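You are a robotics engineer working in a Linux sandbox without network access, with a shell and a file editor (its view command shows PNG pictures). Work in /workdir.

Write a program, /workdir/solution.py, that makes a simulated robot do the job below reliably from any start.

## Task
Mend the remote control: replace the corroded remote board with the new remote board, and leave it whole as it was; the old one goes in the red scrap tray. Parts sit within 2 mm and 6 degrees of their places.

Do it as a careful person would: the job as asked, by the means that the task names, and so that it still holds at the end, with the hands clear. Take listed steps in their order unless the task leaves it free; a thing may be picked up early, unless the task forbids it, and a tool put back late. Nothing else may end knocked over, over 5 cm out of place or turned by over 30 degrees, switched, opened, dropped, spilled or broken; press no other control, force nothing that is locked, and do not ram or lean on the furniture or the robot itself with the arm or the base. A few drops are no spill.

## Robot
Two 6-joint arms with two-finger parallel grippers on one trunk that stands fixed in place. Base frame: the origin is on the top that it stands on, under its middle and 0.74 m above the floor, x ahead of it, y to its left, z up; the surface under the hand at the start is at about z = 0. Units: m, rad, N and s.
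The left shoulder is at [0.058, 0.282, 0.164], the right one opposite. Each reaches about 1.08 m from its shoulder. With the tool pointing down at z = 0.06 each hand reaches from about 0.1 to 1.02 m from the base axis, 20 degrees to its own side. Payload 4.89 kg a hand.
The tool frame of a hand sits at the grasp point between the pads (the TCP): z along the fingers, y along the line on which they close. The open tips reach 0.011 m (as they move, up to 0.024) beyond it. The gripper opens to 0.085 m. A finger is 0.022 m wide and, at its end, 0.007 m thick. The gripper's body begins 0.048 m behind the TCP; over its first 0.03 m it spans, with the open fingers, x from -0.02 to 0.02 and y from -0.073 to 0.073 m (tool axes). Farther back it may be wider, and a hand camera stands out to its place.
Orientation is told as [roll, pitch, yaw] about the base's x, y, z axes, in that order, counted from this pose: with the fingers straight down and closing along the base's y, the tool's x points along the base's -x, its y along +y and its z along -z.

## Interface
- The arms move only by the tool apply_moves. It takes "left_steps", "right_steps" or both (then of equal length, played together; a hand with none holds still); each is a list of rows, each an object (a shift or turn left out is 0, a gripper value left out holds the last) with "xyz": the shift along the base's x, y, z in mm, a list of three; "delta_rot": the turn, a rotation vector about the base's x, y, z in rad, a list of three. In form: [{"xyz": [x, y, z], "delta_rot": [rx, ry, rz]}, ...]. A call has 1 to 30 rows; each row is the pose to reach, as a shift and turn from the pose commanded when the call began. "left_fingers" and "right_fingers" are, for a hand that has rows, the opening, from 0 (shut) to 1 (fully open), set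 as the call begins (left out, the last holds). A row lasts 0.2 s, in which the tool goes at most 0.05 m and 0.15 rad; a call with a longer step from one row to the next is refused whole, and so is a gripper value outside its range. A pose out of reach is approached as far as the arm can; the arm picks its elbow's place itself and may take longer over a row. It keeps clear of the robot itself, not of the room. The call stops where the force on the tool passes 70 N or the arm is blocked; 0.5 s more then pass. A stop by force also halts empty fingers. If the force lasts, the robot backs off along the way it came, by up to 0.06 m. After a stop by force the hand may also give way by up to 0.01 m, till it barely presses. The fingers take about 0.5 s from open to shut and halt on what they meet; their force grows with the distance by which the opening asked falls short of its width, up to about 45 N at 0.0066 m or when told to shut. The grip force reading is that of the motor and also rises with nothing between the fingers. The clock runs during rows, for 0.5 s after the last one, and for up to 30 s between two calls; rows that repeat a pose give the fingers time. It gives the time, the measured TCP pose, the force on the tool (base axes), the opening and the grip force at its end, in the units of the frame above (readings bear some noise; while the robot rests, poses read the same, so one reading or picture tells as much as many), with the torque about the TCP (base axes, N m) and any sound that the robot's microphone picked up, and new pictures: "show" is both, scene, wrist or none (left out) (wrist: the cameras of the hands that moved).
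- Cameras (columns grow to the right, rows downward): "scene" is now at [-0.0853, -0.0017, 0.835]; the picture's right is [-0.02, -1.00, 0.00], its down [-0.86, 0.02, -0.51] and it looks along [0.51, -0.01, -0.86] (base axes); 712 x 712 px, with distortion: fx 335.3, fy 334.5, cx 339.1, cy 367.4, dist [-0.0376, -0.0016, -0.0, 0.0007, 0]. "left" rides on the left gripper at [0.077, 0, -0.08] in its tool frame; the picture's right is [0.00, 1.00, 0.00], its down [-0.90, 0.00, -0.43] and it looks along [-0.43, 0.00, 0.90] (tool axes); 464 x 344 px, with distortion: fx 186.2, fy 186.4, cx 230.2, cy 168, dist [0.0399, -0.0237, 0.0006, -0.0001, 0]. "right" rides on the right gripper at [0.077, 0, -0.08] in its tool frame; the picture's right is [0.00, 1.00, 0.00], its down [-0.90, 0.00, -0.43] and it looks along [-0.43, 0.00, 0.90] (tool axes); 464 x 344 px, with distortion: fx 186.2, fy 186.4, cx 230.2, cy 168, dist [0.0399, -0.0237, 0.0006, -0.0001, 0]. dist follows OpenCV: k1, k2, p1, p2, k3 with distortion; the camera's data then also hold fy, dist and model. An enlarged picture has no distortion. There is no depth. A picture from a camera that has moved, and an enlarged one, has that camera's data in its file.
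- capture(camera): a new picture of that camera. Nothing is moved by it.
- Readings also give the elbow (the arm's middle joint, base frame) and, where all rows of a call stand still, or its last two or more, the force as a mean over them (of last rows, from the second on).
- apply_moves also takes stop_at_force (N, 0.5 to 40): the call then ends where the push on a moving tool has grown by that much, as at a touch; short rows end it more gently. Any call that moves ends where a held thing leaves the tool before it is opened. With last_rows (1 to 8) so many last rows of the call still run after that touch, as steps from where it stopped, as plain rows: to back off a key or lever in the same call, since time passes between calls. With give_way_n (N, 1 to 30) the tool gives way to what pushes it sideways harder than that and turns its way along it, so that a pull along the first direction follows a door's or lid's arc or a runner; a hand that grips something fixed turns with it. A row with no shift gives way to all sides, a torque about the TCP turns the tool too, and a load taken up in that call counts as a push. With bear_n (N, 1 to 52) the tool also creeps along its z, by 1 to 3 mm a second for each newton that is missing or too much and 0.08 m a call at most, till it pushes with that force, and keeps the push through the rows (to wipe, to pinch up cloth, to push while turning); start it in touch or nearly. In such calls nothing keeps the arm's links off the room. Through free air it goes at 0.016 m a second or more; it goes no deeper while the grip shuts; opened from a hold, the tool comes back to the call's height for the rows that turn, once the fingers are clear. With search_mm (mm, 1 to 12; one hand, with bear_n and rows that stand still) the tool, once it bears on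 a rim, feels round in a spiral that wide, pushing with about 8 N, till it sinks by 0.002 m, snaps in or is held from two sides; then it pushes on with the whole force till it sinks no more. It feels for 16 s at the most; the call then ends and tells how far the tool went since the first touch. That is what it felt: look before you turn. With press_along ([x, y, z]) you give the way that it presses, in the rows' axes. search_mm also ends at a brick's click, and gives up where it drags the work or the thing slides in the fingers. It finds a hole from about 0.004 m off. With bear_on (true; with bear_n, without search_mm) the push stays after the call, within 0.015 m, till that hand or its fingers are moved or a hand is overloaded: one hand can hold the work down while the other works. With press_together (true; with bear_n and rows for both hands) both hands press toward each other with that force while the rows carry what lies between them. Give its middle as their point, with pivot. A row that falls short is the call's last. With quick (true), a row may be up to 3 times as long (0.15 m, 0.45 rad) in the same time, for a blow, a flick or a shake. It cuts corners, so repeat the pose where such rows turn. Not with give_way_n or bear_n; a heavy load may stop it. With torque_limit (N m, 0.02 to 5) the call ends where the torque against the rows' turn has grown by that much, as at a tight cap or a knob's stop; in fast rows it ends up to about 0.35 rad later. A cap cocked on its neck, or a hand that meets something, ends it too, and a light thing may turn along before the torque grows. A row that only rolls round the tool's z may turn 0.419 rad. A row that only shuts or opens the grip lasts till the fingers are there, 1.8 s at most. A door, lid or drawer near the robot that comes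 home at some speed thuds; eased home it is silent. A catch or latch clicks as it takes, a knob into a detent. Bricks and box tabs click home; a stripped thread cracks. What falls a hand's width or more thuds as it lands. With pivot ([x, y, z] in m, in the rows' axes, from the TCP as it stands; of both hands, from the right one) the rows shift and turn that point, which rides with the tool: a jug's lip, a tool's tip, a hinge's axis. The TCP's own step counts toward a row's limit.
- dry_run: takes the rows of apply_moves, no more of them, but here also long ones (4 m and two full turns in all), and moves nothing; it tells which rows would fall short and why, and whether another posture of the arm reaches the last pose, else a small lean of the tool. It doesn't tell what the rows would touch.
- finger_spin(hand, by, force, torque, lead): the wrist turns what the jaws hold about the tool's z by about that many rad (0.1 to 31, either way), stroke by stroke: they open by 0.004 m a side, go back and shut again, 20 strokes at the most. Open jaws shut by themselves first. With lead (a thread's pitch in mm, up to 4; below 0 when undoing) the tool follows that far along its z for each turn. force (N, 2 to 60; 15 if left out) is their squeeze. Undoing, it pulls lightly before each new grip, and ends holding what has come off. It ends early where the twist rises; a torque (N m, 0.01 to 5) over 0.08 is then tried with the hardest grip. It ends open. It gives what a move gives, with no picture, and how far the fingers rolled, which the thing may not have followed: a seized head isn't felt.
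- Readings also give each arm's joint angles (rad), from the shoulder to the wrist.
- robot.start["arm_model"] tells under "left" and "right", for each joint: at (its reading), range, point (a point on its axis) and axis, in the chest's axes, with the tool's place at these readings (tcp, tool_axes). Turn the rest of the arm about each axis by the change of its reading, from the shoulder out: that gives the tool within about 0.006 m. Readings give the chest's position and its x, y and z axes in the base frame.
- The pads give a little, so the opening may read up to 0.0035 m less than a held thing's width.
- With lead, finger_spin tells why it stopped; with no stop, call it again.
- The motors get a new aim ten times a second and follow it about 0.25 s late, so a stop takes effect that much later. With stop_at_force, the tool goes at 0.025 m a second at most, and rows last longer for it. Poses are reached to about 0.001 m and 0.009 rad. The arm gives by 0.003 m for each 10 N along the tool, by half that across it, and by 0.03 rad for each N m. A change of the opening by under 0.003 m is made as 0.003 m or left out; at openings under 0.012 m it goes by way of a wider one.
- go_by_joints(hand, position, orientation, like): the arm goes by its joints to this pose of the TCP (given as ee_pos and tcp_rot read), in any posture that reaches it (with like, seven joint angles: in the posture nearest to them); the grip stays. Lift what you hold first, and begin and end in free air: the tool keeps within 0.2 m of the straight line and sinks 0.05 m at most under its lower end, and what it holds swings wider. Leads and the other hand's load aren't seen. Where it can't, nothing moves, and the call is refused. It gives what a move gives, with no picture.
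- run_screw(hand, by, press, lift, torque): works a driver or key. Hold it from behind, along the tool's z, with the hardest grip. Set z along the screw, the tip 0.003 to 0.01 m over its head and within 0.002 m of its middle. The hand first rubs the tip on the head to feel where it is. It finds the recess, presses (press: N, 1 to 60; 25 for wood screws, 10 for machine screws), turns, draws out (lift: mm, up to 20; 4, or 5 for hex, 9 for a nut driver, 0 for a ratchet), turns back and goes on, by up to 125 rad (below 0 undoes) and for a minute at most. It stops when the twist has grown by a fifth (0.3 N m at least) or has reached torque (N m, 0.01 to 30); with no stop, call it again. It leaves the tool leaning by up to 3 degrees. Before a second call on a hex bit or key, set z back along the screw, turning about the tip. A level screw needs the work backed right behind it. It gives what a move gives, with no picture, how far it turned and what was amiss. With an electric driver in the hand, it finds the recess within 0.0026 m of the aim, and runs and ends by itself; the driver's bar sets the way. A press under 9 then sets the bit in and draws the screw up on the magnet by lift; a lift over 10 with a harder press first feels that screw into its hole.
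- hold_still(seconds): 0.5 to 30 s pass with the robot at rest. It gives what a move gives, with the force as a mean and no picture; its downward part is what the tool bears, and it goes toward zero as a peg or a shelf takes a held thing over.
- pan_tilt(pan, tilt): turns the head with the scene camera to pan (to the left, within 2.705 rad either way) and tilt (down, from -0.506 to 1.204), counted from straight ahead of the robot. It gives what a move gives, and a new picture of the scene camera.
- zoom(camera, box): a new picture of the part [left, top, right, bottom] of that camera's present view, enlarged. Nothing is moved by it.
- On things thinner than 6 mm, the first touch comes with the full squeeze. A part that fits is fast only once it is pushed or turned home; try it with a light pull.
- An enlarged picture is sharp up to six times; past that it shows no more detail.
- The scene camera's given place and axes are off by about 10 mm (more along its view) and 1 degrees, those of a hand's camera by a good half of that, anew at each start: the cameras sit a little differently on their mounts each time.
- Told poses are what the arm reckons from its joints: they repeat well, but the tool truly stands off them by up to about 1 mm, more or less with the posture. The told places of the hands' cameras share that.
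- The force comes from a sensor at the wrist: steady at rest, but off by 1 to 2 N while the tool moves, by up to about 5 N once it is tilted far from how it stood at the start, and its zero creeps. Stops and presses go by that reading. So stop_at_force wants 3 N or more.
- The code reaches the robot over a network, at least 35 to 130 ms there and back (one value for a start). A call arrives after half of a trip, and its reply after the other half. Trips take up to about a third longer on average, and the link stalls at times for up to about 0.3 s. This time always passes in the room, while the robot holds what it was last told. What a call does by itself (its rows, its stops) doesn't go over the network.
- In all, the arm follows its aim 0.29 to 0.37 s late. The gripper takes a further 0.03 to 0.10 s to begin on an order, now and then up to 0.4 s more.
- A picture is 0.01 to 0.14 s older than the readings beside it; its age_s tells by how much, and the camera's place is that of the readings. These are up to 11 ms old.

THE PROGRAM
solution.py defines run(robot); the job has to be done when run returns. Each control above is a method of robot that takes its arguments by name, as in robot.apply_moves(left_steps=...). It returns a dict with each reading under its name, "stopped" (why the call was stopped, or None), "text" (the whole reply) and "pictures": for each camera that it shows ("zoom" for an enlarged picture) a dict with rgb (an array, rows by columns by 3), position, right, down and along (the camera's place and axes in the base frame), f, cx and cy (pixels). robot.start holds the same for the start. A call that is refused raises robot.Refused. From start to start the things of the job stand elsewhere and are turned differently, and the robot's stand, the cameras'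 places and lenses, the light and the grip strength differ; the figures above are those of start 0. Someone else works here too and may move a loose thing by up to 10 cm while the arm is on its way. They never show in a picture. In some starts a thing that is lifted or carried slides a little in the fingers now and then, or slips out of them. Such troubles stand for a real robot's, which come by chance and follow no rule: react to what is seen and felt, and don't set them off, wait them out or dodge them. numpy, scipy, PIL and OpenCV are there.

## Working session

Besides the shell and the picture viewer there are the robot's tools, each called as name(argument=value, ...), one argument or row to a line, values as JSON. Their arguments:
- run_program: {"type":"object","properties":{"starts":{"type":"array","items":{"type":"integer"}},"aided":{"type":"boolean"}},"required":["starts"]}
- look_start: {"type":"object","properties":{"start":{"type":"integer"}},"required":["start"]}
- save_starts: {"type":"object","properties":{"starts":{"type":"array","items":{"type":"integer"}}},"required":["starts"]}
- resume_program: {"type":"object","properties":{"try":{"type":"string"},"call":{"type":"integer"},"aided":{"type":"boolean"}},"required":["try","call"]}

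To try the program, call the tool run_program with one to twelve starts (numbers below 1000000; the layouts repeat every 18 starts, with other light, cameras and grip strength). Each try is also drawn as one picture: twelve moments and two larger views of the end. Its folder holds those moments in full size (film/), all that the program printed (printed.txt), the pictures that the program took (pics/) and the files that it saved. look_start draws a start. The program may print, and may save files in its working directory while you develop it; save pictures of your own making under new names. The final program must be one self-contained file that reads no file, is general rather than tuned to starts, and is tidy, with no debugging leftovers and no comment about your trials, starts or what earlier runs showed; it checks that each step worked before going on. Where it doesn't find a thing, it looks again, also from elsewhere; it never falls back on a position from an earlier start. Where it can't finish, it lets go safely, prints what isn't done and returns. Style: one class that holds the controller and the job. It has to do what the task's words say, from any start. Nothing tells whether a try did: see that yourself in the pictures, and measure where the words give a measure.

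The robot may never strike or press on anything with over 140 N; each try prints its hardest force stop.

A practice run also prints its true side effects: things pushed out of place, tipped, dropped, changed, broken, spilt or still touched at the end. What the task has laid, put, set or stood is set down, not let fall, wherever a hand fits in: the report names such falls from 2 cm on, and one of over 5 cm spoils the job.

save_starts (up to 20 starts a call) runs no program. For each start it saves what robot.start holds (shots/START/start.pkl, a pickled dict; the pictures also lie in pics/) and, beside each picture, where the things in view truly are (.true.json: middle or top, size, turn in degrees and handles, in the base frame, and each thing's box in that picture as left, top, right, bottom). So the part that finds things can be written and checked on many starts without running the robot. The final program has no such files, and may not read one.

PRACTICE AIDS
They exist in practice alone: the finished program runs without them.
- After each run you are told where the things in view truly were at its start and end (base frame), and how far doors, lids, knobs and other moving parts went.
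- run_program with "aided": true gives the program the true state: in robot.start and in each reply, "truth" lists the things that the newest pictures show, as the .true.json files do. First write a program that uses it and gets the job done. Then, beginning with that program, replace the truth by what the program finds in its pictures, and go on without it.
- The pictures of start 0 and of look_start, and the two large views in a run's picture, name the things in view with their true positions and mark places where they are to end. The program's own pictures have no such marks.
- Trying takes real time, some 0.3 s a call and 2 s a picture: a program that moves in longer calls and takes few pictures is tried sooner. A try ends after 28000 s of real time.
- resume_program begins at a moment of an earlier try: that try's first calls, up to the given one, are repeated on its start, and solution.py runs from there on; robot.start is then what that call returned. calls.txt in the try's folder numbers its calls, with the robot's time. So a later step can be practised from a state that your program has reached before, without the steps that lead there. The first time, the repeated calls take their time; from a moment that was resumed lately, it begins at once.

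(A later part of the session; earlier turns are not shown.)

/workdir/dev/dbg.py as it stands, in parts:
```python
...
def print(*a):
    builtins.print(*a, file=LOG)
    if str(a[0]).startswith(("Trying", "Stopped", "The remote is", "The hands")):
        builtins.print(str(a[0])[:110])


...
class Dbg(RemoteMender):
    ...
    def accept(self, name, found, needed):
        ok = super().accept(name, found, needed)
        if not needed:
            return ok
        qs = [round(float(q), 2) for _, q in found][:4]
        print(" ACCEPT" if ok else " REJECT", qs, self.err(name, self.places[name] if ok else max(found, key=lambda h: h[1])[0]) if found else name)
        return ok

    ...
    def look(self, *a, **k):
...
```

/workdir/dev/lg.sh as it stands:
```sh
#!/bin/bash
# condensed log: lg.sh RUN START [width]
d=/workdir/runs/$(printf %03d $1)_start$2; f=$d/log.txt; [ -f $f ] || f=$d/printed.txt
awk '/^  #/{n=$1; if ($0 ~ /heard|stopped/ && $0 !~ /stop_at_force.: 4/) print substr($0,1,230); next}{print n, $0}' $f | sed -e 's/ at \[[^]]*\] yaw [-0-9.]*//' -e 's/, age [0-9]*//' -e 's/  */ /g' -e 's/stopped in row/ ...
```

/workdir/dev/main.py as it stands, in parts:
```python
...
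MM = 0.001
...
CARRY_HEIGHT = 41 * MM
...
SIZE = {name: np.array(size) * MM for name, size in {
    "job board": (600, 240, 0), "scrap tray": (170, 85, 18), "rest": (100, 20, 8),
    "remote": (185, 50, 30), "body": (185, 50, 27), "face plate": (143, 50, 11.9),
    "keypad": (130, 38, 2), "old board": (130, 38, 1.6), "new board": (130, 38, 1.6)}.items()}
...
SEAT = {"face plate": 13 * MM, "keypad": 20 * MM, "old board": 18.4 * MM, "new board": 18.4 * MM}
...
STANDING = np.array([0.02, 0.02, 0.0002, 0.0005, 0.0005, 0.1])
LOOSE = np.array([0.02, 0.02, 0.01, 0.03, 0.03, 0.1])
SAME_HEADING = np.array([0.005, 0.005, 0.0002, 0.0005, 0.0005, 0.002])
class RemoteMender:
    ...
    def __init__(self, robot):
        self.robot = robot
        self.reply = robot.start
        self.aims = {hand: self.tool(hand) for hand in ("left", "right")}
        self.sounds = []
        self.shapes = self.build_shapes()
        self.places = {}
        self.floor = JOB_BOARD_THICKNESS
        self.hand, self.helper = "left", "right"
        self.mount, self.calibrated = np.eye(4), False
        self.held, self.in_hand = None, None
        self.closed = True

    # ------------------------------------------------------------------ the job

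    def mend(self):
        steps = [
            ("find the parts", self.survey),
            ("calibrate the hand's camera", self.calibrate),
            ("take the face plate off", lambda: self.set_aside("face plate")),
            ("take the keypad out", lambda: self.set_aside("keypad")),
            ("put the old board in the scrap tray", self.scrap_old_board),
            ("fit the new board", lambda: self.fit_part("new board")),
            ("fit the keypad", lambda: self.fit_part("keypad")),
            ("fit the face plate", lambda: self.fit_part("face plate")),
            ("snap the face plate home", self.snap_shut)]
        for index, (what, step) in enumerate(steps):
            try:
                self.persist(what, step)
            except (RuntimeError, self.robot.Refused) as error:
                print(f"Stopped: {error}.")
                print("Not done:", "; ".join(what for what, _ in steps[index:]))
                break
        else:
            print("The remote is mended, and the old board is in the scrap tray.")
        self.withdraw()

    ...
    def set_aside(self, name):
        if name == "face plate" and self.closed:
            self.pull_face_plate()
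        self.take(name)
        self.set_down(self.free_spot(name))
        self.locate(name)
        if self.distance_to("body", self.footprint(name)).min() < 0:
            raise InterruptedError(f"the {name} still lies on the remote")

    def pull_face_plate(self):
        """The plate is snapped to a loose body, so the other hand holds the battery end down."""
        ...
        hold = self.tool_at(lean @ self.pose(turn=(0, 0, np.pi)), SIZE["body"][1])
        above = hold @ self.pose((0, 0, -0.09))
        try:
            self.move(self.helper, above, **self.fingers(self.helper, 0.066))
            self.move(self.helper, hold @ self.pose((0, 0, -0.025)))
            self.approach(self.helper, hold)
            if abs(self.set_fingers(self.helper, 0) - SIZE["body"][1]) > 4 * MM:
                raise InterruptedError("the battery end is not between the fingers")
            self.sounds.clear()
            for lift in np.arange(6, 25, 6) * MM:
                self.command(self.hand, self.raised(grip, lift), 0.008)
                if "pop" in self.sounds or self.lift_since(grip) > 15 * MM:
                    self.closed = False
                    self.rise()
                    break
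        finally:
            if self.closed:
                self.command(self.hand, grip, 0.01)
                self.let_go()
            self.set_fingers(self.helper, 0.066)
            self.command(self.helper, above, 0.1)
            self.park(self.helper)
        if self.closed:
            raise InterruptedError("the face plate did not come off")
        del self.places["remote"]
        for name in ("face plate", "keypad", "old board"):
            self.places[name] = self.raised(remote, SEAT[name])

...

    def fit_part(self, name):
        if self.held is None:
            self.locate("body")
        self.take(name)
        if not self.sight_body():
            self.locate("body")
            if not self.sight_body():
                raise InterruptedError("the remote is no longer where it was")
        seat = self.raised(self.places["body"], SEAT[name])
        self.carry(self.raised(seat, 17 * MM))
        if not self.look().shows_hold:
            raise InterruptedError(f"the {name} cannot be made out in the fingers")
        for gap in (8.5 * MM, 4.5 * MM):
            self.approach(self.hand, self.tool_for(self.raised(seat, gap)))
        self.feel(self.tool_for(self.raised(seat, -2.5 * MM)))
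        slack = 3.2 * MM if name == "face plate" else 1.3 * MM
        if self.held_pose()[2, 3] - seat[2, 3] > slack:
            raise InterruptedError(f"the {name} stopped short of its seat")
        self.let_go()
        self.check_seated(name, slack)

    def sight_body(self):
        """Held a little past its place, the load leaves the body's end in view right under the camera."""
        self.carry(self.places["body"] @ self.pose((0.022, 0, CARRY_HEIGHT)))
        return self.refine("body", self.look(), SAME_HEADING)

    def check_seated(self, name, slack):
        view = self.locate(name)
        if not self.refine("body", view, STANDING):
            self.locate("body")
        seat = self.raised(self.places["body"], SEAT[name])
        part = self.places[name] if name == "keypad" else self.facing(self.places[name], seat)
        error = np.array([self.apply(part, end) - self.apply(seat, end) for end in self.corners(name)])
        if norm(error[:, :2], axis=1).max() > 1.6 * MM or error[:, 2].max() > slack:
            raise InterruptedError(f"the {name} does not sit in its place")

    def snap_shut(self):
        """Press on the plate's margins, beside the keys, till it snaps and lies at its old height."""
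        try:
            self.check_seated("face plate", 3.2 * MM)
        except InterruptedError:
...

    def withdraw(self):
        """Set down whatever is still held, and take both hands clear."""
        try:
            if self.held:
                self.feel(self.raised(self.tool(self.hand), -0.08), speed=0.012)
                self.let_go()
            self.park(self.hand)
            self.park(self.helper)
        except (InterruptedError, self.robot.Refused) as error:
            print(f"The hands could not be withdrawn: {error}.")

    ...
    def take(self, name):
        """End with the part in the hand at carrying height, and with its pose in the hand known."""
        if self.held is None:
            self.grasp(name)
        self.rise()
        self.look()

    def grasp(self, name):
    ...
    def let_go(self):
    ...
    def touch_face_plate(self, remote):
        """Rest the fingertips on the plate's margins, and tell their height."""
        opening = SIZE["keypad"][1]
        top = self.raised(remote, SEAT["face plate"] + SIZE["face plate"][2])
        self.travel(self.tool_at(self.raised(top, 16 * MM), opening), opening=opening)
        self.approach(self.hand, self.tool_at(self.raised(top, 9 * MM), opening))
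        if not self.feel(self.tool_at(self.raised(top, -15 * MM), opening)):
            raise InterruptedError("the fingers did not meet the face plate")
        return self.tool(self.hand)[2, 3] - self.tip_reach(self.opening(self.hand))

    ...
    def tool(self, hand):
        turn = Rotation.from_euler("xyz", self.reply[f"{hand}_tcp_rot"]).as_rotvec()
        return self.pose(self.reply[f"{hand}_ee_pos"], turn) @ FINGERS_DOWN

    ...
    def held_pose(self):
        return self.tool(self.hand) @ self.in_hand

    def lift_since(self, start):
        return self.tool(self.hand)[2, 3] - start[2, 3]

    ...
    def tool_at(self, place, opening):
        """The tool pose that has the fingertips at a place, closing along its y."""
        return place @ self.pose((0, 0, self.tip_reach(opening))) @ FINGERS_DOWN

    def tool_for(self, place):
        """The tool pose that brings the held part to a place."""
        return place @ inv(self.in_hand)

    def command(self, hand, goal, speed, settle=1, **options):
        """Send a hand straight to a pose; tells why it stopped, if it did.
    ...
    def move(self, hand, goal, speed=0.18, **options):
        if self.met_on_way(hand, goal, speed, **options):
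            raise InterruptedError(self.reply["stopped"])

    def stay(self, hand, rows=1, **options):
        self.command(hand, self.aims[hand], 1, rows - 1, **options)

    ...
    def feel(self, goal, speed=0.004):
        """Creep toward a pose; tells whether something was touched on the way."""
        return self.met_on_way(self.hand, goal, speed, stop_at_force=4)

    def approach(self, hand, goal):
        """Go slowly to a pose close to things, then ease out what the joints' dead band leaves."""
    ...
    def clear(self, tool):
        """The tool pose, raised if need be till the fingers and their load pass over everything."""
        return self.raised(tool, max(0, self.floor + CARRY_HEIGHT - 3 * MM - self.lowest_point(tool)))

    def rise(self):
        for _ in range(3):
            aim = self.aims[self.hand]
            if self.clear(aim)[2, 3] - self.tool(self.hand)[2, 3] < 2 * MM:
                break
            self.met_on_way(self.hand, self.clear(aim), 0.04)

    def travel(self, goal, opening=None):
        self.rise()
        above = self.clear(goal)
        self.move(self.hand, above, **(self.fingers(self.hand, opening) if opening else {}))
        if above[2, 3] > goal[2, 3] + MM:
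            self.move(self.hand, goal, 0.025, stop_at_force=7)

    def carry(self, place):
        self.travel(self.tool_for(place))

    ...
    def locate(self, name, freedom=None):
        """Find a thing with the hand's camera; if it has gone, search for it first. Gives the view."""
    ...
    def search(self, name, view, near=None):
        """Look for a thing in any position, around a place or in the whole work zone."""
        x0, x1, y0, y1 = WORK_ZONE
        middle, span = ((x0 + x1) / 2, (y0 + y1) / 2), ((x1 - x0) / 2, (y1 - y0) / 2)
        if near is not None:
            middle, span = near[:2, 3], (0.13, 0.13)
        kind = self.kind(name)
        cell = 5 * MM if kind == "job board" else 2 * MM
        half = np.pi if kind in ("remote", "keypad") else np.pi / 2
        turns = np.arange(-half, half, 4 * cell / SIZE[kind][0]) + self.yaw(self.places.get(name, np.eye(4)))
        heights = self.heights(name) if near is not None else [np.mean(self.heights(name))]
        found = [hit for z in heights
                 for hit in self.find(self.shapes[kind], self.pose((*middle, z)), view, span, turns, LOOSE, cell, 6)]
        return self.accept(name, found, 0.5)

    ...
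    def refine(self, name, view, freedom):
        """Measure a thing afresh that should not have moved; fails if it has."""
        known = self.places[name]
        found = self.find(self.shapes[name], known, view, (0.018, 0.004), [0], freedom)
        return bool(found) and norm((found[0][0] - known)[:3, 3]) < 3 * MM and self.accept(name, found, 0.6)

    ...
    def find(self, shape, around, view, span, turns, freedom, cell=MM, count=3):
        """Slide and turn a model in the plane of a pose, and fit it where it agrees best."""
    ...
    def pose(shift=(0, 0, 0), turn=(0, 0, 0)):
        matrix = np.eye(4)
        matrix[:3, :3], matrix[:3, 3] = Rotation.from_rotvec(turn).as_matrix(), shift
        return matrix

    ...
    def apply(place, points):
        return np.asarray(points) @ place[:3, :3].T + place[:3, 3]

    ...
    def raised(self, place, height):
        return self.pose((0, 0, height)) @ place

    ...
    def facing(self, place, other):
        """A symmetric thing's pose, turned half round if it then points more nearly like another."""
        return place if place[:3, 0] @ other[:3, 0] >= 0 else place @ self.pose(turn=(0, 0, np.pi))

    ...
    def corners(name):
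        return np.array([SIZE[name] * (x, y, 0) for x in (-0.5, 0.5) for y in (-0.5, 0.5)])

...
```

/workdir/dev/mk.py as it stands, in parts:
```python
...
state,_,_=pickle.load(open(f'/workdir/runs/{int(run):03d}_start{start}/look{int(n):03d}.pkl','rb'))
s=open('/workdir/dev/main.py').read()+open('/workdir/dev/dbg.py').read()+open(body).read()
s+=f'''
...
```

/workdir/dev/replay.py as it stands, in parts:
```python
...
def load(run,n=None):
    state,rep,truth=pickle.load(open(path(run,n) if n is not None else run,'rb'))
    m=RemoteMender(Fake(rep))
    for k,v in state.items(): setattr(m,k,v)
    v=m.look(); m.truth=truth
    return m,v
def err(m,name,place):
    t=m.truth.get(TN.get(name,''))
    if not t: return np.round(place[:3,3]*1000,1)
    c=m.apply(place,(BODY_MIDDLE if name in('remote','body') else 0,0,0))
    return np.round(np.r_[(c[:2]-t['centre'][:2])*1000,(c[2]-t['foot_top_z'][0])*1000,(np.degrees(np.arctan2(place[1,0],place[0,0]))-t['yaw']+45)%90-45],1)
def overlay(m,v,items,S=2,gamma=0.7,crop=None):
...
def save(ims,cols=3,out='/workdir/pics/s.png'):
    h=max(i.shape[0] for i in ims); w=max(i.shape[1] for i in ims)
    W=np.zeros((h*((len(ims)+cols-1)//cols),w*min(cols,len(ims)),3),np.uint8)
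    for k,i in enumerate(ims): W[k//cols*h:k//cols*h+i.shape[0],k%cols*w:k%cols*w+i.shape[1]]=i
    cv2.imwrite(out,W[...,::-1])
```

View /workdir/start0/pics/000_scene.png

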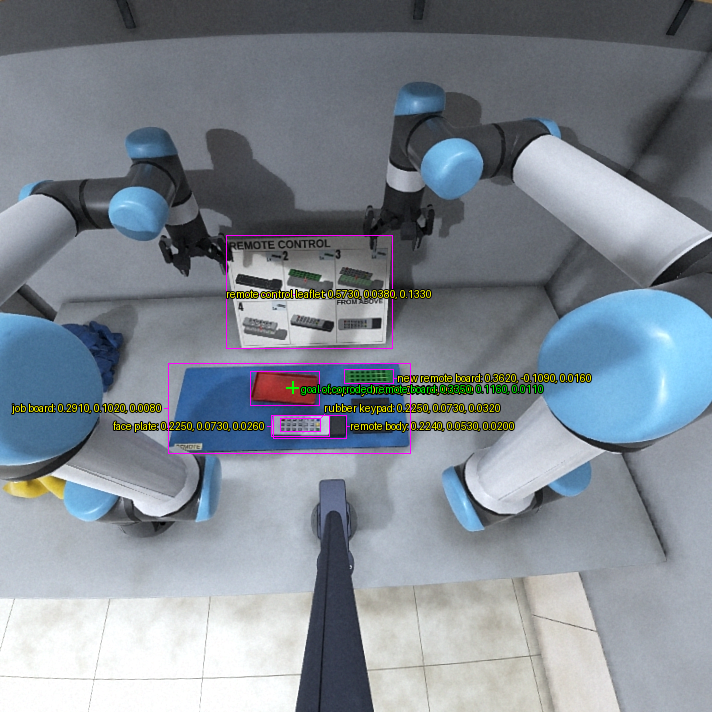

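```bash
cd /workdir && dev/lg.sh 17 0 150 | head -120; ls runs/017_start0 | head -80; for r in 19 20 21; do echo == $r; dev/lg.sh $r 1 200 | tail -12; done
```

```text
 ===== find the parts
#6 ACCEPT [0.88, 0.33, 0.24, 0.22] job board tilt 0.4 | ERR xy [-11. 17.8] z 26.4 yaw 1.4 (tilt 0)
#6 ACCEPT [0.95, 0.21, 0.2, 0.18] remote tilt 0.7 | ERR xy [-10.7 15.5] z 20.5 yaw 1.4 (tilt 0)
#6 ACCEPT [1.0, 0.53, 0.51, 0.3] new board tilt 1.7 | ERR xy [-4.7 19.6] z 16.7 yaw 1.1 (tilt 0)
#6 ACCEPT [0.96, 0.29, 0.21, 0.19] scrap tray tilt 1.5 | ERR xy [-10.7 19.3] z 19.3 yaw 2.6 (tilt 0)
#6 ===== calibrate the hand's camera
#8 ACCEPT [1.0, 0.3, 0.29] new board tilt 0.4 | ERR xy [-0.8 -2.3] z 1.5 yaw -0.3 (tilt 0)
#10 ACCEPT [1.0, 0.3, 0.29] new board tilt 0.7 | ERR xy [-0.8 -2.4] z 1.0 yaw -0.3 (tilt 0)
#12 ACCEPT [0.9, 0.27, 0.27] new board tilt 0.8 | ERR xy [-0.1 -2.7] z 1.3 yaw -0.3 (tilt 0)
#14 ACCEPT [1.0, 0.3, 0.29] new board tilt 1.4 | ERR xy [ 1.4 -1.7] z 1.0 yaw -0.5 (tilt 0)
#16 ACCEPT [1.0, 0.31, 0.29] new board tilt 1.0 | ERR xy [-0.8 -2.6] z 0.4 yaw -0.4 (tilt 0)
#18 ACCEPT [0.93, 0.24, 0.18] remote tilt 0.6 | ERR xy [-0.2 -0.7] z 1.3 yaw 0.1 (tilt 0)
#27 ACCEPT [0.93, 0.87, 0.25] remote tilt 0.7 | ERR xy [-0.4 -1.1] z -0.5 yaw 0.1 (tilt 0)
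#27 MOUNT [-0.7 -1. 1.2 8.2 9.9 1.1] floor 7.04
#27 job board tilt 0.4 | ERR xy [-0.3 1.2] z 7.0 yaw 1.4 (tilt 0)
#27 remote tilt 0.7 | ERR xy [-0.4 -1.1] z -0.5 yaw 0.1 (tilt 0)
#27 new board tilt 0.6 | ERR xy [-0.1 -0.9] z -0.8 yaw -0.2 (tilt 0)
#27 scrap tray tilt 1.5 | ERR xy [0.1 2.6] z 0.0 yaw 2.6 (tilt 0)
#27 rest 0 tilt 0.5
#27 rest 1 tilt 0.4
#27 rest 2 tilt 0.4
#27 ===== take the face plate off
#29 ACCEPT [0.94, 0.25, 0.25] remote tilt 0.0 | ERR xy [-0.2 -0.8] z -0.1 yaw 0.1 (tilt 0)
#32 ACCEPT [0.93, 0.27] remote tilt 0.6 | ERR xy [-0.3 -1.3] z -0.4 yaw 0.1 (tilt 0)
 #39 69s l n5 [0.225, 0.0716, 0.05] [-0.002, 0.0, -1.623] F[0.1, -0.5, -0.6] w0.05 g39.1 ['heard: pop']
#45 HOLD [ 0.6 0.1 25. -3.9 -3.8 2.4] face plate tilt 0.2 | ERR xy [ 0.2 -0.7] z -1.4 yaw -0.0 (tilt 0)
#47 NOHOLD [ 0.6 0.1 25. -3.9 -3.8 2.4] face plate tilt 0.3 | ERR xy [ 0. -1.] z -1.3 yaw 0.3 (tilt 0)
#47 ACCEPT [1.0, 0.57, 0.15] rest 0 tilt 0.0
#50 HOLD [ 0.6 -0. 25.2 -5.2 5.3 1.5] face plate tilt 0.5 | ERR xy [ 0.3 -0.2] z -0.8 yaw -0.0 (tilt 0)
#57 ACCEPT [0.99, 0.29, 0.29] face plate tilt 0.2 | ERR xy [ 0.5 -0.8] z -0.4 yaw 0.0 (tilt 0)
#57 ===== take the keypad out
#59 ACCEPT [0.99, 0.23, 0.18] keypad tilt 0.2 | ERR xy [-0.1 -0.1] z -0.1 yaw 0.3 (tilt 0)
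#62 ACCEPT [0.99, 0.37, 0.24] keypad tilt 0.2 | ERR xy [ 0. -0.] z -0.1 yaw 0.3 (tilt 0)
#68 HOLD [-0.4 -0. 23.7 -3.2 -1. 1.3] keypad tilt 0.3 | ERR xy [ 0.3 -0.2] z 0.1 yaw 0.0 (tilt 0)
#70 NOHOLD [-0.4 -0. 23.7 -3.2 -1. 1.3] keypad tilt 0.3 | ERR xy [-0.4 -0.6] z -0.3 yaw -0.3 (tilt 0)
#70 ACCEPT [1.0, 0.54, 0.49] rest 1 tilt 0.0
#73 HOLD [-0.9 0.2 23.3 -3.6 2.8 2.9] keypad tilt 0.5 | ERR xy [-0.1 -0.5] z 0.4 yaw -0.3 (tilt 0)
#79 ACCEPT [0.85, 0.23, 0.17] keypad tilt 0.6 | ERR xy [ 0.3 -0.5] z 0.2 yaw -0.1 (tilt 0)
#79 ===== put the old board in the scrap tray
#81 ACCEPT [0.86, 0.28, 0.27] old board tilt 0.6 | ERR xy [ 0.3 -0.2] z -0.8 yaw -0.0 (tilt 0)
#85 ACCEPT [0.85, 0.28, 0.26] old board tilt 0.4 | ERR xy [ 0.5 -0.1] z -0.7 yaw 0.1 (tilt 0)
#89 HOLD [ -0.1 0. 21.4 -16.3 -5.3 -0.3] old board tilt 0.7 | ERR xy [ 0.4 -0.5] z -1.6 yaw 0.2 (tilt 1)
#91 HOLD [ 0. 0.1 21.2 -15.5 -4.1 3.3] old board tilt 0.2 | ERR xy [ 0.2 -1.4] z -0.8 yaw 0.4 (tilt 0)
#91 ACCEPT [1.0, 1.0, 0.21] scrap tray tilt 0.0 | ERR xy [ 0. -0.7] z 0.1 yaw 0.5 (tilt 0)
#94 HOLD [ 0.3 -0.1 21. -15.6 3. 1.9] old board tilt 0.5 | ERR xy [ 0.3 -1.1] z -0.6 yaw 0.6 (tilt 0)
#100 ACCEPT [0.79, 0.57, 0.26] old board tilt 0.2 | ERR xy [ 0.4 -1.2] z -1.5 yaw 0.2 (tilt 0)
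#100 ===== fit the new board
#102 ACCEPT [1.0, 0.86, 0.58] body tilt 0.0 | ERR xy [ 0. -0.3] z -0.1 yaw 0.1 (tilt 0)
#104 ACCEPT [1.0, 0.3, 0.29] new board tilt 0.2 | ERR xy [ 0.1 -1. ] z -1.1 yaw -0.1 (tilt 0)
#108 ACCEPT [1.0, 0.3, 0.29] new board tilt 0.2 | ERR xy [-0.1 -1. ] z -1.3 yaw -0.2 (tilt 0)
#112 HOLD [ -0.6 -0.3 20.7 -27.3 -5.7 -0.6] new board tilt 1.7 | ERR xy [-0.1 -1.3] z -1.2 yaw -0.4 (tilt 2)
#114 HOLD [ -0.4 -0.1 20.3 -37.3 -4.1 -0.4] new board tilt 0.7 | ERR xy [ 0.2 -0.4] z -0.3 yaw 0.2 (tilt 1)
#114 ACCEPT [1.0, 0.67, 0.19] body tilt 0.0 | ERR xy [-0. -0.4] z -0.1 yaw 0.1 (tilt 0)
#117 HOLD [ -0.2 0.2 19.7 -38.5 -3.2 0.7] new board tilt 0.1 | ERR xy [ 0.5 -0.2] z -0.0 yaw 0.1 (tilt 0)
#126 ACCEPT [1.0, 0.3, 0.3] new board tilt 0.2 | ERR xy [ 0.1 -0.7] z -0.8 yaw 0.1 (tilt 0)
#126 ACCEPT [1.0, 0.77, 0.36] body tilt 0.0 | ERR xy [ 0.2 -0.5] z -0.2 yaw 0.1 (tilt 0)
#126 ===== fit the keypad
#128 ACCEPT [1.0, 0.39, 0.26] body tilt 0.0 | ERR xy [ 0.2 -0.5] z -0.1 yaw 0.1 (tilt 0)
#130 ACCEPT [0.79, 0.21, 0.18] keypad tilt 0.7 | ERR xy [ 0.2 -0.5] z 0.4 yaw -0.1 (tilt 0)
#134 ACCEPT [0.77, 0.27, 0.19] keypad tilt 1.0 | ERR xy [ 0.1 -0.5] z 0.1 yaw -0.2 (tilt 0)
#140 NOHOLD [-0.3 0.2 23.6 0. 0. -2.9] keypad tilt 0.0 | ERR xy [ 0.2 -0.3] z 0.1 yaw -0.2 (tilt 0)
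#142 HOLD [-0.4 -0.2 22.6 -3.3 12.7 1.2] keypad tilt 1.0 | ERR xy [-0.1 -0.6] z 0.6 yaw -0.1 (tilt 0)
#142 ACCEPT [0.81, 0.16, 0.1] body tilt 0.0 | ERR xy [ 0.2 -0.2] z -0.1 yaw 0.1 (tilt 0)
#145 HOLD [-0.4 0.1 22.7 -1.9 14.1 -0.5] keypad tilt 0.2 | ERR xy [-0. -0.5] z 1.6 yaw 0.4 (tilt 1)
#152 ACCEPT [1.0, 0.24, 0.17] keypad tilt 0.3 | ERR xy [-0. -0.4] z -0.0 yaw 0.0 (tilt 0)
#152 ACCEPT [0.91, 0.28] body tilt 0.0 | ERR xy [ 0.1 -0.6] z -0.3 yaw 0.1 (tilt 0)
#152 ===== fit the face plate
#154 ACCEPT [0.91, 0.28, 0.22] body tilt 0.0 | ERR xy [ 0.1 -0.7] z -0.1 yaw 0.1 (tilt 0)
#156 ACCEPT [0.99, 0.29, 0.29] face plate tilt 0.4 | ERR xy [ 0.6 -1. ] z -0.8 yaw 0.0 (tilt 0)
#160 ACCEPT [0.71, 0.29, 0.29] face plate tilt 0.6 | ERR xy [ 0.4 -0.5] z -0.1 yaw 0.1 (tilt 0)
#168 HOLD [-0.4 -0.1 25.1 -2.7 -2.8 -3.1] face plate tilt 0.3 | ERR xy [ 0.2 -1. ] z -0.9 yaw 0.1 (tilt 0)
#170 HOLD [-0.2 -0.1 25.3 -3.7 -2.8 -0.7] face plate tilt 0.2 | ERR xy [-0.3 -0.7] z -0.4 yaw 0.3 (tilt 0)
#170 ACCEPT [0.62, 0.15, 0.06] body tilt 0.0 | ERR xy [ 0.1 -0.2] z -0.1 yaw 0.1 (tilt 0)
#173 HOLD [-0.3 -0.2 25.1 -4.2 -2.9 -0.2] face plate tilt 0.2 | ERR xy [-0.4 -0.2] z -0.7 yaw 0.3 (tilt 0)
#180 ACCEPT [0.69, 0.28, 0.27] face plate tilt 0.1 | ERR xy [-0.3 0.3] z 0.4 yaw 0.3 (tilt 0)
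#182 ACCEPT [0.61, 0.43, 0.37] body tilt 0.0 | ERR xy [-3.6 1.9] z 0.0 yaw 2.9 (tilt 0)
#182 Trying again to fit the face plate: the face plate does not sit in its place.
#184 ACCEPT [0.61, 0.31, 0.15] body tilt 0.0 | ERR xy [-2.1 1.3] z 0.1 yaw 1.7 (tilt 0)
#186 ACCEPT [0.69, 0.28, 0.27] face plate tilt 0.2 | ERR xy [-0.3 0.3] z 0.5 yaw 0.3 (tilt 0)
#193 ACCEPT [0.73, 0.27, 0.27] face plate tilt 0.2 | ERR xy [-0.5 0.3] z 0.1 yaw 0.3 (tilt 0)
#201 HOLD [-1.2 -0. 25.3 -2.2 -4.5 -1.2] face plate tilt 0.3 | ERR xy [-0.5 -0.8] z -1.2 yaw 0.2 (tilt 0)
#203 HOLD [-0.9 0.1 25.1 -2.9 -5.8 -1. ] face plate tilt 0.2 | ERR xy [-0.3 -0.3] z -0.4 yaw -0.2 (tilt 1)
#205 HOLD [-0.9 -0.3 25.1 -3.9 -6.7 -0.4] face plate tilt 0.2 | ERR xy [-0.8 -0.1] z -0.4 yaw -0.2 (tilt 1)
#205 ACCEPT [0.64, 0.4, 0.06] body tilt 0.0 | ERR xy [ -1. -29.5] z 0.0 yaw 0.1 (tilt 0)
#207 HOLD [-1. 0.2 25. -5.6 -6. -1.7] face plate tilt 0.3 | ERR xy [ 0.5 -0.6] z -0.6 yaw -0.0 (tilt 1)
#207 Trying again to fit the face plate: the remote is no longer where it was.
#208 HOLD [-0.9 0.2 25. -5.6 -6.5 -1.7] face plate tilt 0.3 | ERR xy [ 0.5 -0.6] z -0.6 yaw -0.0 (tilt 1)
#210 HOLD [-0.9 0.2 25. -5.6 -6.2 -1.5] face plate tilt 0.3 | ERR xy [ 0.5 -0.6] z -0.6 yaw -0.0 (tilt 1)
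#212 HOLD [-1. -0.1 25.2 -4. -6.6 -2.4] face plate tilt 0.3 | ERR xy [-0.6 -0.7] z -0.7 yaw 0.0 (tilt 1)
#212 ACCEPT [0.91, 0.56, 0.33] body tilt 0.0 | ERR xy [ 0.1 -0.7] z 0.1 yaw -0.3 (tilt 0)
#214 HOLD [-0.9 0.2 25.2 -4.4 -5.8 -1.9] face plate tilt 0.2 | ERR xy [ 0.2 -0.6] z 0.0 yaw -0.4 (tilt 1)
#214 ACCEPT [0.62, 0.16, 0.06] body tilt 0.0 | ERR xy [-0.1 -0.2] z 0.0 yaw -0.3 (tilt 0)
#217 HOLD [-1.2 0. 25.1 -2.4 -5.2 -2.4] face plate tilt 0.3 | ERR xy [-0.1 -0.9] z -0.5 yaw -0.4 (tilt 0)
#225 ACCEPT [0.92, 0.28, 0.28] face plate tilt 0.2 | ERR xy [-0.3 -0.5] z 0.1 yaw -0.4 (tilt 0)
#227 REJECT [0.52, 0.44, 0.13] body tilt 0.0 | ERR xy [-3.1 1.8] z 0.0 yaw 2.7 (tilt 0)
#227 REJECT [0.52, 0.44, 0.13] body tilt 0.0 | ERR xy [-3.1 1.8] z 0.0 yaw 2.7 (tilt 0)
#227 ACCEPT [0.52, 0.5, 0.48, 0.36] body tilt 0.8 | ERR xy [-2.9 1.9] z -0.2 yaw 2.8 (tilt 0)
#229 REJECT [0.54, 0.45, 0.34] body tilt 0.0 | ERR xy [-3. 1.4] z 0.0 yaw 2.6 (tilt 0)
#229 REJECT [0.54, 0.45, 0.34] body tilt 0.0 | ERR xy [-3. 1.4] z 0.0 yaw 2.6 (tilt 0)
#229 ACCEPT [0.59, 0.46, 0.44, 0.43] body tilt 0.8 | ERR xy [-2.7 1.4] z -0.6 yaw 2.6 (tilt 0)
#231 REJECT [0.59, 0.46, 0.35] body tilt 0.0 | ERR xy [-1.8 1.5] z 0.1 yaw 1.6 (tilt 0)
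#231 REJECT [0.59, 0.46, 0.35] body tilt 0.0 | ERR xy [-1.8 1.5] z 0.1 yaw 1.6 (tilt 0)
#231 ACCEPT [0.58, 0.47, 0.42, 0.39] body tilt 0.2 | ERR xy [-1.9 1.5] z 0.8 yaw 1.6 (tilt 0)
#233 REJECT [0.59, 0.51, 0.15] body tilt 0.0 | ERR xy [-3.6 2. ] z 0.1 yaw 3.0 (tilt 0)
#233 REJECT [0.59, 0.51, 0.15] body tilt 0.0 | ERR xy [-3.6 2. ] z 0.1 yaw 3.0 (tilt 0)
#233 ACCEPT [0.56, 0.49, 0.45, 0.33] body tilt 0.2 | ERR xy [-2.4 1.9] z 1.3 yaw 2.1 (tilt 0)
#235 REJECT [0.58, 0.58, 0.51] body tilt 0.0 | ERR xy [-3.3 1.2] z 0.0 yaw 3.0 (tilt 0)
#235 REJECT [0.58, 0.58, 0.51] body tilt 0.0 | ERR xy [-3.3 1.2] z 0.0 yaw 3.0 (tilt 0)
#235 ACCEPT [0.59, 0.51, 0.42, 0.3] body tilt 0.4 | ERR xy [-3.2 2.1] z 0.3 yaw 2.9 (tilt 0)
#235 Stopped: cannot find the body.
#235 Not done: fit the face plate; snap the face plate home
calls.txt
film
film.png
look008.pkl
look010.pkl
look012.pkl
look014.pkl
look016.pkl
look018.pkl
look027.pkl
look029.pkl
look032.pkl
look045.pkl
look047.pkl
look050.pkl
look057.pkl
look059.pkl
look062.pkl
look068.pkl
look070.pkl
look073.pkl
look079.pkl
look081.pkl
look085.pkl
look089.pkl
look091.pkl
look094.pkl
look100.pkl
look102.pkl
look104.pkl
look108.pkl
look112.pkl
look114.pkl
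look117.pkl
look126.pkl
look128.pkl
look130.pkl
look134.pkl
look140.pkl
look142.pkl
look145.pkl
look152.pkl
look154.pkl
look156.pkl
look160.pkl
look168.pkl
look170.pkl
look173.pkl
look180.pkl
look182.pkl
look184.pkl
look186.pkl
look193.pkl
look201.pkl
look203.pkl
look205.pkl
look207.pkl
look208.pkl
look210.pkl
look212.pkl
look214.pkl
look217.pkl
look225.pkl
look227.pkl
look229.pkl
look231.pkl
look233.pkl
look235.pkl
pics
printed.txt
solution.py
== 19
#4 Stopped the keypad slipped out of the fingers
== 20
#5 HOLD [ 0.2 -0.1 23.2 0.5 -8.5 2.9] keypad tilt 0.7 | ERR xy [-0.8 -0.4] z 0.0 yaw 0.3 (tilt 0)
#7 HOLD [ 0.3 -0.1 23. 0.3 -6.9 3.1] keypad tilt 0.6 | ERR xy [-0.8 -0.3] z 0.2 yaw 0.2 (tilt 0)
#8 HOLD [ 0.2 -0.1 23. 1.4 -6.8 3.1] keypad tilt 0.6 | ERR xy [-0.8 -0.4] z 0.2 yaw 0.2 (tilt 0)
#9 HOLD [ 0.3 -0.1 23. 2. -7.4 3.2] keypad tilt 0.6 | ERR xy [-0.8 -0.3] z 0.2 yaw 0.2 (tilt 0)
#12 HOLD [ 0.3 -0.5 23.2 2. -9.1 4.2] keypad tilt 0.7 | ERR xy [-1.4 0. ] z 0.1 yaw 0.2 (tilt 0)
#14 HOLD [-0.2 -0.1 23.2 2.9 -7.7 4.6] keypad tilt 0.7 | ERR xy [-1. -0.4] z 0.3 yaw 0.2 (tilt 0)
#16 HOLD [ 0.2 -0.3 23.7 4.3 -15.4 6. ] keypad tilt 1.1 | ERR xy [-0.8 -0.3] z 0.2 yaw 0.1 (tilt 0)
#18 HOLD [ 0.3 -0.4 23.5 8.4 -15.3 6.2] keypad tilt 1.2 | ERR xy [-0.8 -0.9] z 0.3 yaw 0.1 (tilt 0)
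#20 HOLD [ 0.1 0. 22.8 9.1 -7.2 4. ] keypad tilt 0.9 | ERR xy [-0.6 -0.4] z 0.4 yaw 0.2 (tilt 0)
#22 HOLD [ 0.3 -0.4 23.2 5.5 -6.9 4.5] keypad tilt 0.7 | ERR xy [-1. 0.1] z -0.3 yaw 0.2 (tilt 0)
#24 HOLD [ 0.4 -0.2 23.5 -0.5 -9.6 5.6] keypad tilt 0.7 | ERR xy [-1. -0.2] z -0.2 yaw 0.1 (tilt 0)
#26 HOLD [ 0.3 -0.3 23. -3.2 -10. 4.8] keypad tilt 0.7 | ERR xy [-0.8 -0.9] z -0.1 yaw 0.1 (tilt 0)
== 21
#3 SQ 0.028
#10 HOLD [ 0.9 -0.2 21.6 15.5 12.7 0.3] keypad tilt 1.1 | ERR xy [-1.8 0.9] z 2.5 yaw -0.5 (tilt 1)
#13 NOHOLD [ 0.9 -0.2 21.6 15.5 12.7 0.3] keypad tilt 0.2 | ERR xy [-1. -0.1] z 6.2 yaw -0.4 (tilt 3)
#16 NOHOLD [ 0.9 -0.2 21.6 15.5 12.7 0.3] keypad tilt 0.3 | ERR xy [-0.3 -0. ] z 5.7 yaw 0.1 (tilt 2)
 #17 139s l n9 [0.2472, -0.1536, 0.0695] [0.016, -0.01, -1.78] F[-0.4, -0.1, 0.1] w0.0264 g0.1 [' 8 (left hand): the held thing left the tool; the comman']
#19 Stopped the keypad slipped out of the fingers
#21 REJECT [0.21, 0.21, 0.19] keypad tilt 1.2 | ERR xy [-15.8 -44.5] z 6.3 yaw -0.3 (tilt 4)
#21 REJECT [0.21, 0.21, 0.19] keypad tilt 1.2 | ERR xy [-15.8 -44.5] z 6.3 yaw -0.3 (tilt 4)
#21 REJECT [0.21, 0.19, 0.19] keypad tilt 1.3 | ERR xy [-15.9 -44.5] z 6.6 yaw -0.3 (tilt 4)
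#21 REJECT [0.21, 0.09, 0.06] keypad tilt 1.4 | ERR xy [-15.9 -44.6] z 7.0 yaw -0.3 (tilt 4)
#21 ACCEPT [0.93, 0.35, 0.21, 0.21] keypad tilt 1.8 | ERR xy [-1. -1.1] z 5.9 yaw 0.0 (tilt 4)
#23 ACCEPT [0.96, 0.22, 0.17] keypad tilt 3.6 | ERR xy [-1.2 -2.1] z 5.4 yaw -0.5 (tilt 4)
```

```bash
cd /workdir && grep -l snap runs/*/printed.txt runs/*/log.txt runs/*/calls.txt 2>/dev/null; grep -n -B12 -A8 "snap" runs/010_start8/printed.txt | cut -c1-220 | head -80; tail -40 dev/e7.py
```

```text
runs/010_start8/printed.txt
runs/012_start1/printed.txt
runs/014_start1/printed.txt
runs/015_start1/printed.txt
runs/016_start1/printed.txt
runs/017_start0/printed.txt
runs/017_start1/printed.txt
runs/017_start2/printed.txt
runs/017_start5/printed.txt
17-      [([0.259, 0.008, 0.032], -90.0, 0, [0.026, 0.037])]
18-      [([0.259, 0.008, 0.032], -90.0, 0, [0.027, 0.037])]
19- 205.7 l [0.2441, -0.1975, 0.0321] [-0.004, 0.0, -1.637] F [0.2, 0.2, 0.8] M [-0.03, 0.05, 0.02] w 0.0616 0.0  
20- 207.4 l [0.2441, -0.1975, 0.0323] [-0.004, 0.0, -1.637] F [0.5, 0.3, 0.4] M [-0.05, 0.08, 0.01] w 0.0499 39.8  
21-      [([0.244, -0.198, 0.055], -94.0, 0, [0.049, 0.061])]
22-      [([0.258, 0.008, 0.046], -90.0, 0, [0.04, 0.052])]
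23-face down 217.5 l [0.2589, 0.0085, 0.0471] [-0.004, -0.002, -1.573] F [0.2, 0.1, 1.4] M [0.01, 0.02, 0.01] w 0.0499 39.3 stopped in row 21 (left hand): the force on the tool changed 
24-      [([0.259, 0.008, 0.027], -90.0, 0, [0.021, 0.033])]
25-2 218.6 l [0.259, 0.0084, 0.0468] [-0.002, 0.0, -1.571] F [0.3, 1.0, 5.4] M [0.06, 0.09, 0.02] w 0.0499 39.7  
26-4 219.7 l [0.2592, 0.0083, 0.0467] [-0.002, 0.0, -1.573] F [-1.3, 2.4, 11.3] M [0.09, 0.06, 0.02] w 0.0499 39.3  
27-6 220.8 l [0.2593, 0.0083, 0.0466] [-0.002, 0.0, -1.573] F [-1.4, 2.7, 14.5] M [0.13, 0.14, 0.01] w 0.0499 39.5  
28-8 221.9 l [0.2593, 0.0083, 0.0462] [-0.002, -0.002, -1.573] F [-2.4, 4.0, 19.7] M [0.12, 0.16, 0.02] w 0.0499 39.8  
29:10 223.0 l [0.2591, 0.0087, 0.0456] [-0.004, -0.003, -1.573] F [-4.3, 6.4, 24.7] M [0.02, 0.22, 0.01] w 0.0499 39.6  ['heard: snap']
30-12 224.1 l [0.2593, 0.0086, 0.0446] [-0.004, -0.003, -1.573] F [-4.5, 6.2, 27.9] M [0.01, 0.22, -0.01] w 0.0499 40.5  
31-14 225.2 l [0.2593, 0.0081, 0.0436] [-0.004, -0.003, -1.573] F [-5.3, 5.8, 31.1] M [0.05, 0.18, -0.01] w 0.0499 40.7  
32-      [([0.259, 0.009, 0.028], -90.0, 0, [0.022, 0.034])]
33- 228.4 l [0.2595, 0.0093, 0.0522] [-0.004, -0.002, -1.573] F [0.1, 0.4, -0.9] M [-0.02, 0.04, -0.01] w 0.0499 39.7  
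34-      [([0.259, 0.009, 0.034], -90.0, 0, [0.028, 0.04])]
35-      [([0.259, -0.011, 0.029], -90.0, 0, [0.015, 0.042])]
36- 230.9 l [0.2594, 0.0093, 0.0438] [-0.004, -0.002, -1.573] F [0.3, 0.5, -0.9] M [-0.05, 0.07, 0.01] w 0.0499 39.4  
37-      [([0.259, 0.009, 0.026], -90.0, 0, [0.02, 0.032])]

def run(robot):
    b=B(robot)
    h='left'
    def show(tag,r):
        p,R=b.meas(h)
        e=(p-b.pos[h])*1000; a=Rot.from_matrix(R@b.R[h].T).as_rotvec()*1000
        print(tag, np.round(e,1), np.round(a,1), r['left_joint angles'])
    b.move(h,[0.42,0.3,0.25])
    P=np.array([0.33,0.06,0.1]); R=toolR(-1.8)
    show('arr',b.move(h,P,R,hold=1))
    for ax in range(3):
        for sgn in (1,-1):
            for k in range(7):
                d=np.zeros(3); d[ax]=sgn*0.0003
                show(f'step {ax} {sgn}', b.move(h,b.pos[h]+d,hold=1))
    for d in ([0,0,10],[0,0,10],[10,0,0],[-10,0,0],[0,10,0],[0,-10,0],[0,0,4],[0,0,4],[0,0,30]):
        for step in (0.003,0.0006):
            if np.linalg.norm(d)/1000/step>28: continue
            b.move(h,P+np.array(d)/1000,hold=1)
            show(f'from {d} {step}', b.move(h,P,step=step,hold=1))
            show(f'    wait', b.move(h,P,hold=8))
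```

```bash
cd /workdir && cat > dev/t2.py <<'EOF'
from replay import *
ims=[]
for n in (170,180,182):
    m,v=load((17,0),n)
    body=m.places['body']
    if n==170:
        ims.append(overlay(m,v,[('body',body)])); continue
    if n==180: b0=body
    m.places['remote']=b0
    for fr,nm in ((STANDING,'st'),(LOOSE,'lo')):
        f=m.find(m.shapes['remote'],b0,v,(0.03,0.03),np.arange(-3,4)*0.025,fr)
        print(n,nm,[round(q,2) for _,q in f],err(m,'remote',f[0][0]))
    f=m.find(m.shapes['face plate'],m.raised(b0,0.0147),v,(0.03,0.03),np.arange(-3,4)*0.025,LOOSE)
    print([round(q,2) for _,q in f],err(m,'face plate',f[0][0]))
    ims.append(overlay(m,v,[('face plate',f[0][0])]))
save(ims,2)
EOF
cd dev && python3 t2.py
```

```text
180 st [np.float64(0.95), np.float64(0.26), np.float64(0.18)] [ 0.3 -0.3 -0.1  0.2]
180 lo [np.float64(0.77), np.float64(0.19), np.float64(0.16)] [ 0.8 -0.4  1.1  0.2]
[np.float64(0.65), np.float64(0.28), np.float64(0.27)] [-0.3  0.4  0.5  0.3]
182 st [np.float64(0.96), np.float64(0.25), np.float64(0.21)] [ 0.3 -0.3 -0.1  0.2]
182 lo [np.float64(0.76), np.float64(0.15), np.float64(0.15)] [ 0.7 -0.4  1.1  0.2]
[np.float64(0.67), np.float64(0.28), np.float64(0.28)] [-0.3  0.3  0.4  0.3]
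```

```bash
cd /workdir && python3 - <<'EOF'
s=open('dev/main.py').read()
old=s[s.index("    def fit_part(self, name):"):s.index("    def withdraw(self):")]
new='''    def fit_part(self, name):
        self.lay_in(name, 1.3 * MM)
        view = self.locate(name)
        if not self.refine("body", view, STANDING):
            self.locate("body")
        seat = self.raised(self.places["body"], SEAT[name])
        part = self.places[name] if name == "keypad" else self.facing(self.places[name], seat)
        error = self.apply(part, self.corners(name)) - self.apply(seat, self.corners(name))
        if norm(error[:, :2], axis=1).max() > 1.6 * MM or error[:, 2].max() > 1.3 * MM:
            raise InterruptedError(f"the {name} does not sit in its place")

    def lay_in(self, name, slack):
        """Lower a part on to its seat in the body; it may come to rest so much above it."""
        if self.held is None and "remote" not in self.places:
            self.locate("body")
        self.take(name)
        if not self.sight_body():
            self.locate("body")
            if not self.sight_body():
                raise InterruptedError("the remote is no longer where it was")
        seat = self.raised(self.places["body"], SEAT[name])
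        self.carry(self.raised(seat, 17 * MM))
        if not self.look().shows_hold:
            raise InterruptedError(f"the {name} cannot be made out in the fingers")
        for gap in (8.5 * MM, 4.5 * MM):
            self.approach(self.hand, self.tool_for(self.raised(seat, gap)))
        self.feel(self.tool_for(self.raised(seat, -2.5 * MM)))
        if self.held_pose()[2, 3] - seat[2, 3] > slack:
            raise InterruptedError(f"the {name} stopped short of its seat")
        self.let_go()

    def sight_body(self):
        """Held a little past its place, the load leaves the body's end in view right under the camera."""
        self.carry(self.places["body"] @ self.pose((SIZE[self.held][0] / 2 - 0.04, 0, CARRY_HEIGHT)))
        return self.refine("body", self.look(), SAME_HEADING)

    def close_up(self):
        """Lay the face plate on, then press on its margins till it snaps and lies at its old height."""
        if "remote" not in self.places:
            self.lay_in("face plate", 3.2 * MM)
            self.places["remote"] = self.places["body"]
        home = self.floor + SEAT["face plate"] + SIZE["face plate"][2]
        for force in (32, 45):
            self.locate("remote")
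            self.touch_face_plate(self.places["remote"])
            self.stay(self.hand, 15, bear_n=force)
            self.move(self.hand, self.raised(self.tool(self.hand), 9 * MM), 0.03)
            if self.touch_face_plate(self.places["remote"]) < home + 0.8 * MM:
                return
        self.grasp("remote")
        self.places["body"] = self.places.pop("remote")
        raise InterruptedError("the face plate did not snap home")

'''
s=s.replace(old,new)
s=s.replace('''            ("fit the face plate", lambda: self.fit_part("face plate")),
            ("snap the face plate home", self.snap_shut)]''','''            ("snap the face plate on", self.close_up)]''')
s=s.replace('''        if self.held is None and "remote" not in self.places:
            self.locate("body")''','''        if self.held is None:
            self.locate("body")''')
s=s.replace('''        if name == "face plate" and self.closed:
            self.pull_face_plate()''','''        if "remote" in self.places:
            self.pull_face_plate()''')
s=s.replace('''            self.sounds.clear()
            for lift in np.arange(6, 25, 6) * MM:
                self.command(self.hand, self.raised(grip, lift), 0.008)
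                if "pop" in self.sounds or self.lift_since(grip) > 15 * MM:
                    self.closed = False
                    self.rise()
                    break
        finally:
            if self.closed:
''','''            self.sounds.clear()
            for lift in np.arange(6, 25, 6) * MM:
                self.command(self.hand, self.raised(grip, lift), 0.008)
                if "pop" in self.sounds or self.lift_since(grip) > 15 * MM:
                    del self.places["remote"]
                    for name in ("face plate", "keypad", "old board"):
                        self.places[name] = self.raised(remote, SEAT[name])
                    self.rise()
                    break
        finally:
            if "remote" in self.places:
''')
s=s.replace('''        if self.closed:
            raise InterruptedError("the face plate did not come off")
        del self.places["remote"]
        for name in ("face plate", "keypad", "old board"):
            self.places[name] = self.raised(remote, SEAT[name])
''','''        if "remote" in self.places:
            raise InterruptedError("the face plate did not come off")
''')
s=s.replace("        self.closed = True\n\n","\n")
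s=s.replace('''        self.travel(self.tool_at(self.raised(top, 16 * MM), opening), opening=opening)
        self.approach(self.hand, self.tool_at(self.raised(top, 9 * MM), opening))
''','''        self.travel(self.tool_at(self.raised(top, 16 * MM), opening), opening=opening)
        self.approach(self.hand, self.tool_at(self.raised(top, 9 * MM), opening))
''')
s=s.replace("return self.accept(name, found, 0.5)","return self.accept(name, found, 0.55)")
open('dev/main.py','w').write(s)
EOF
grep -n "closed" dev/main.py; cat dev/main.py dev/dbg.py > solution.py
```

```text
(no output)
```

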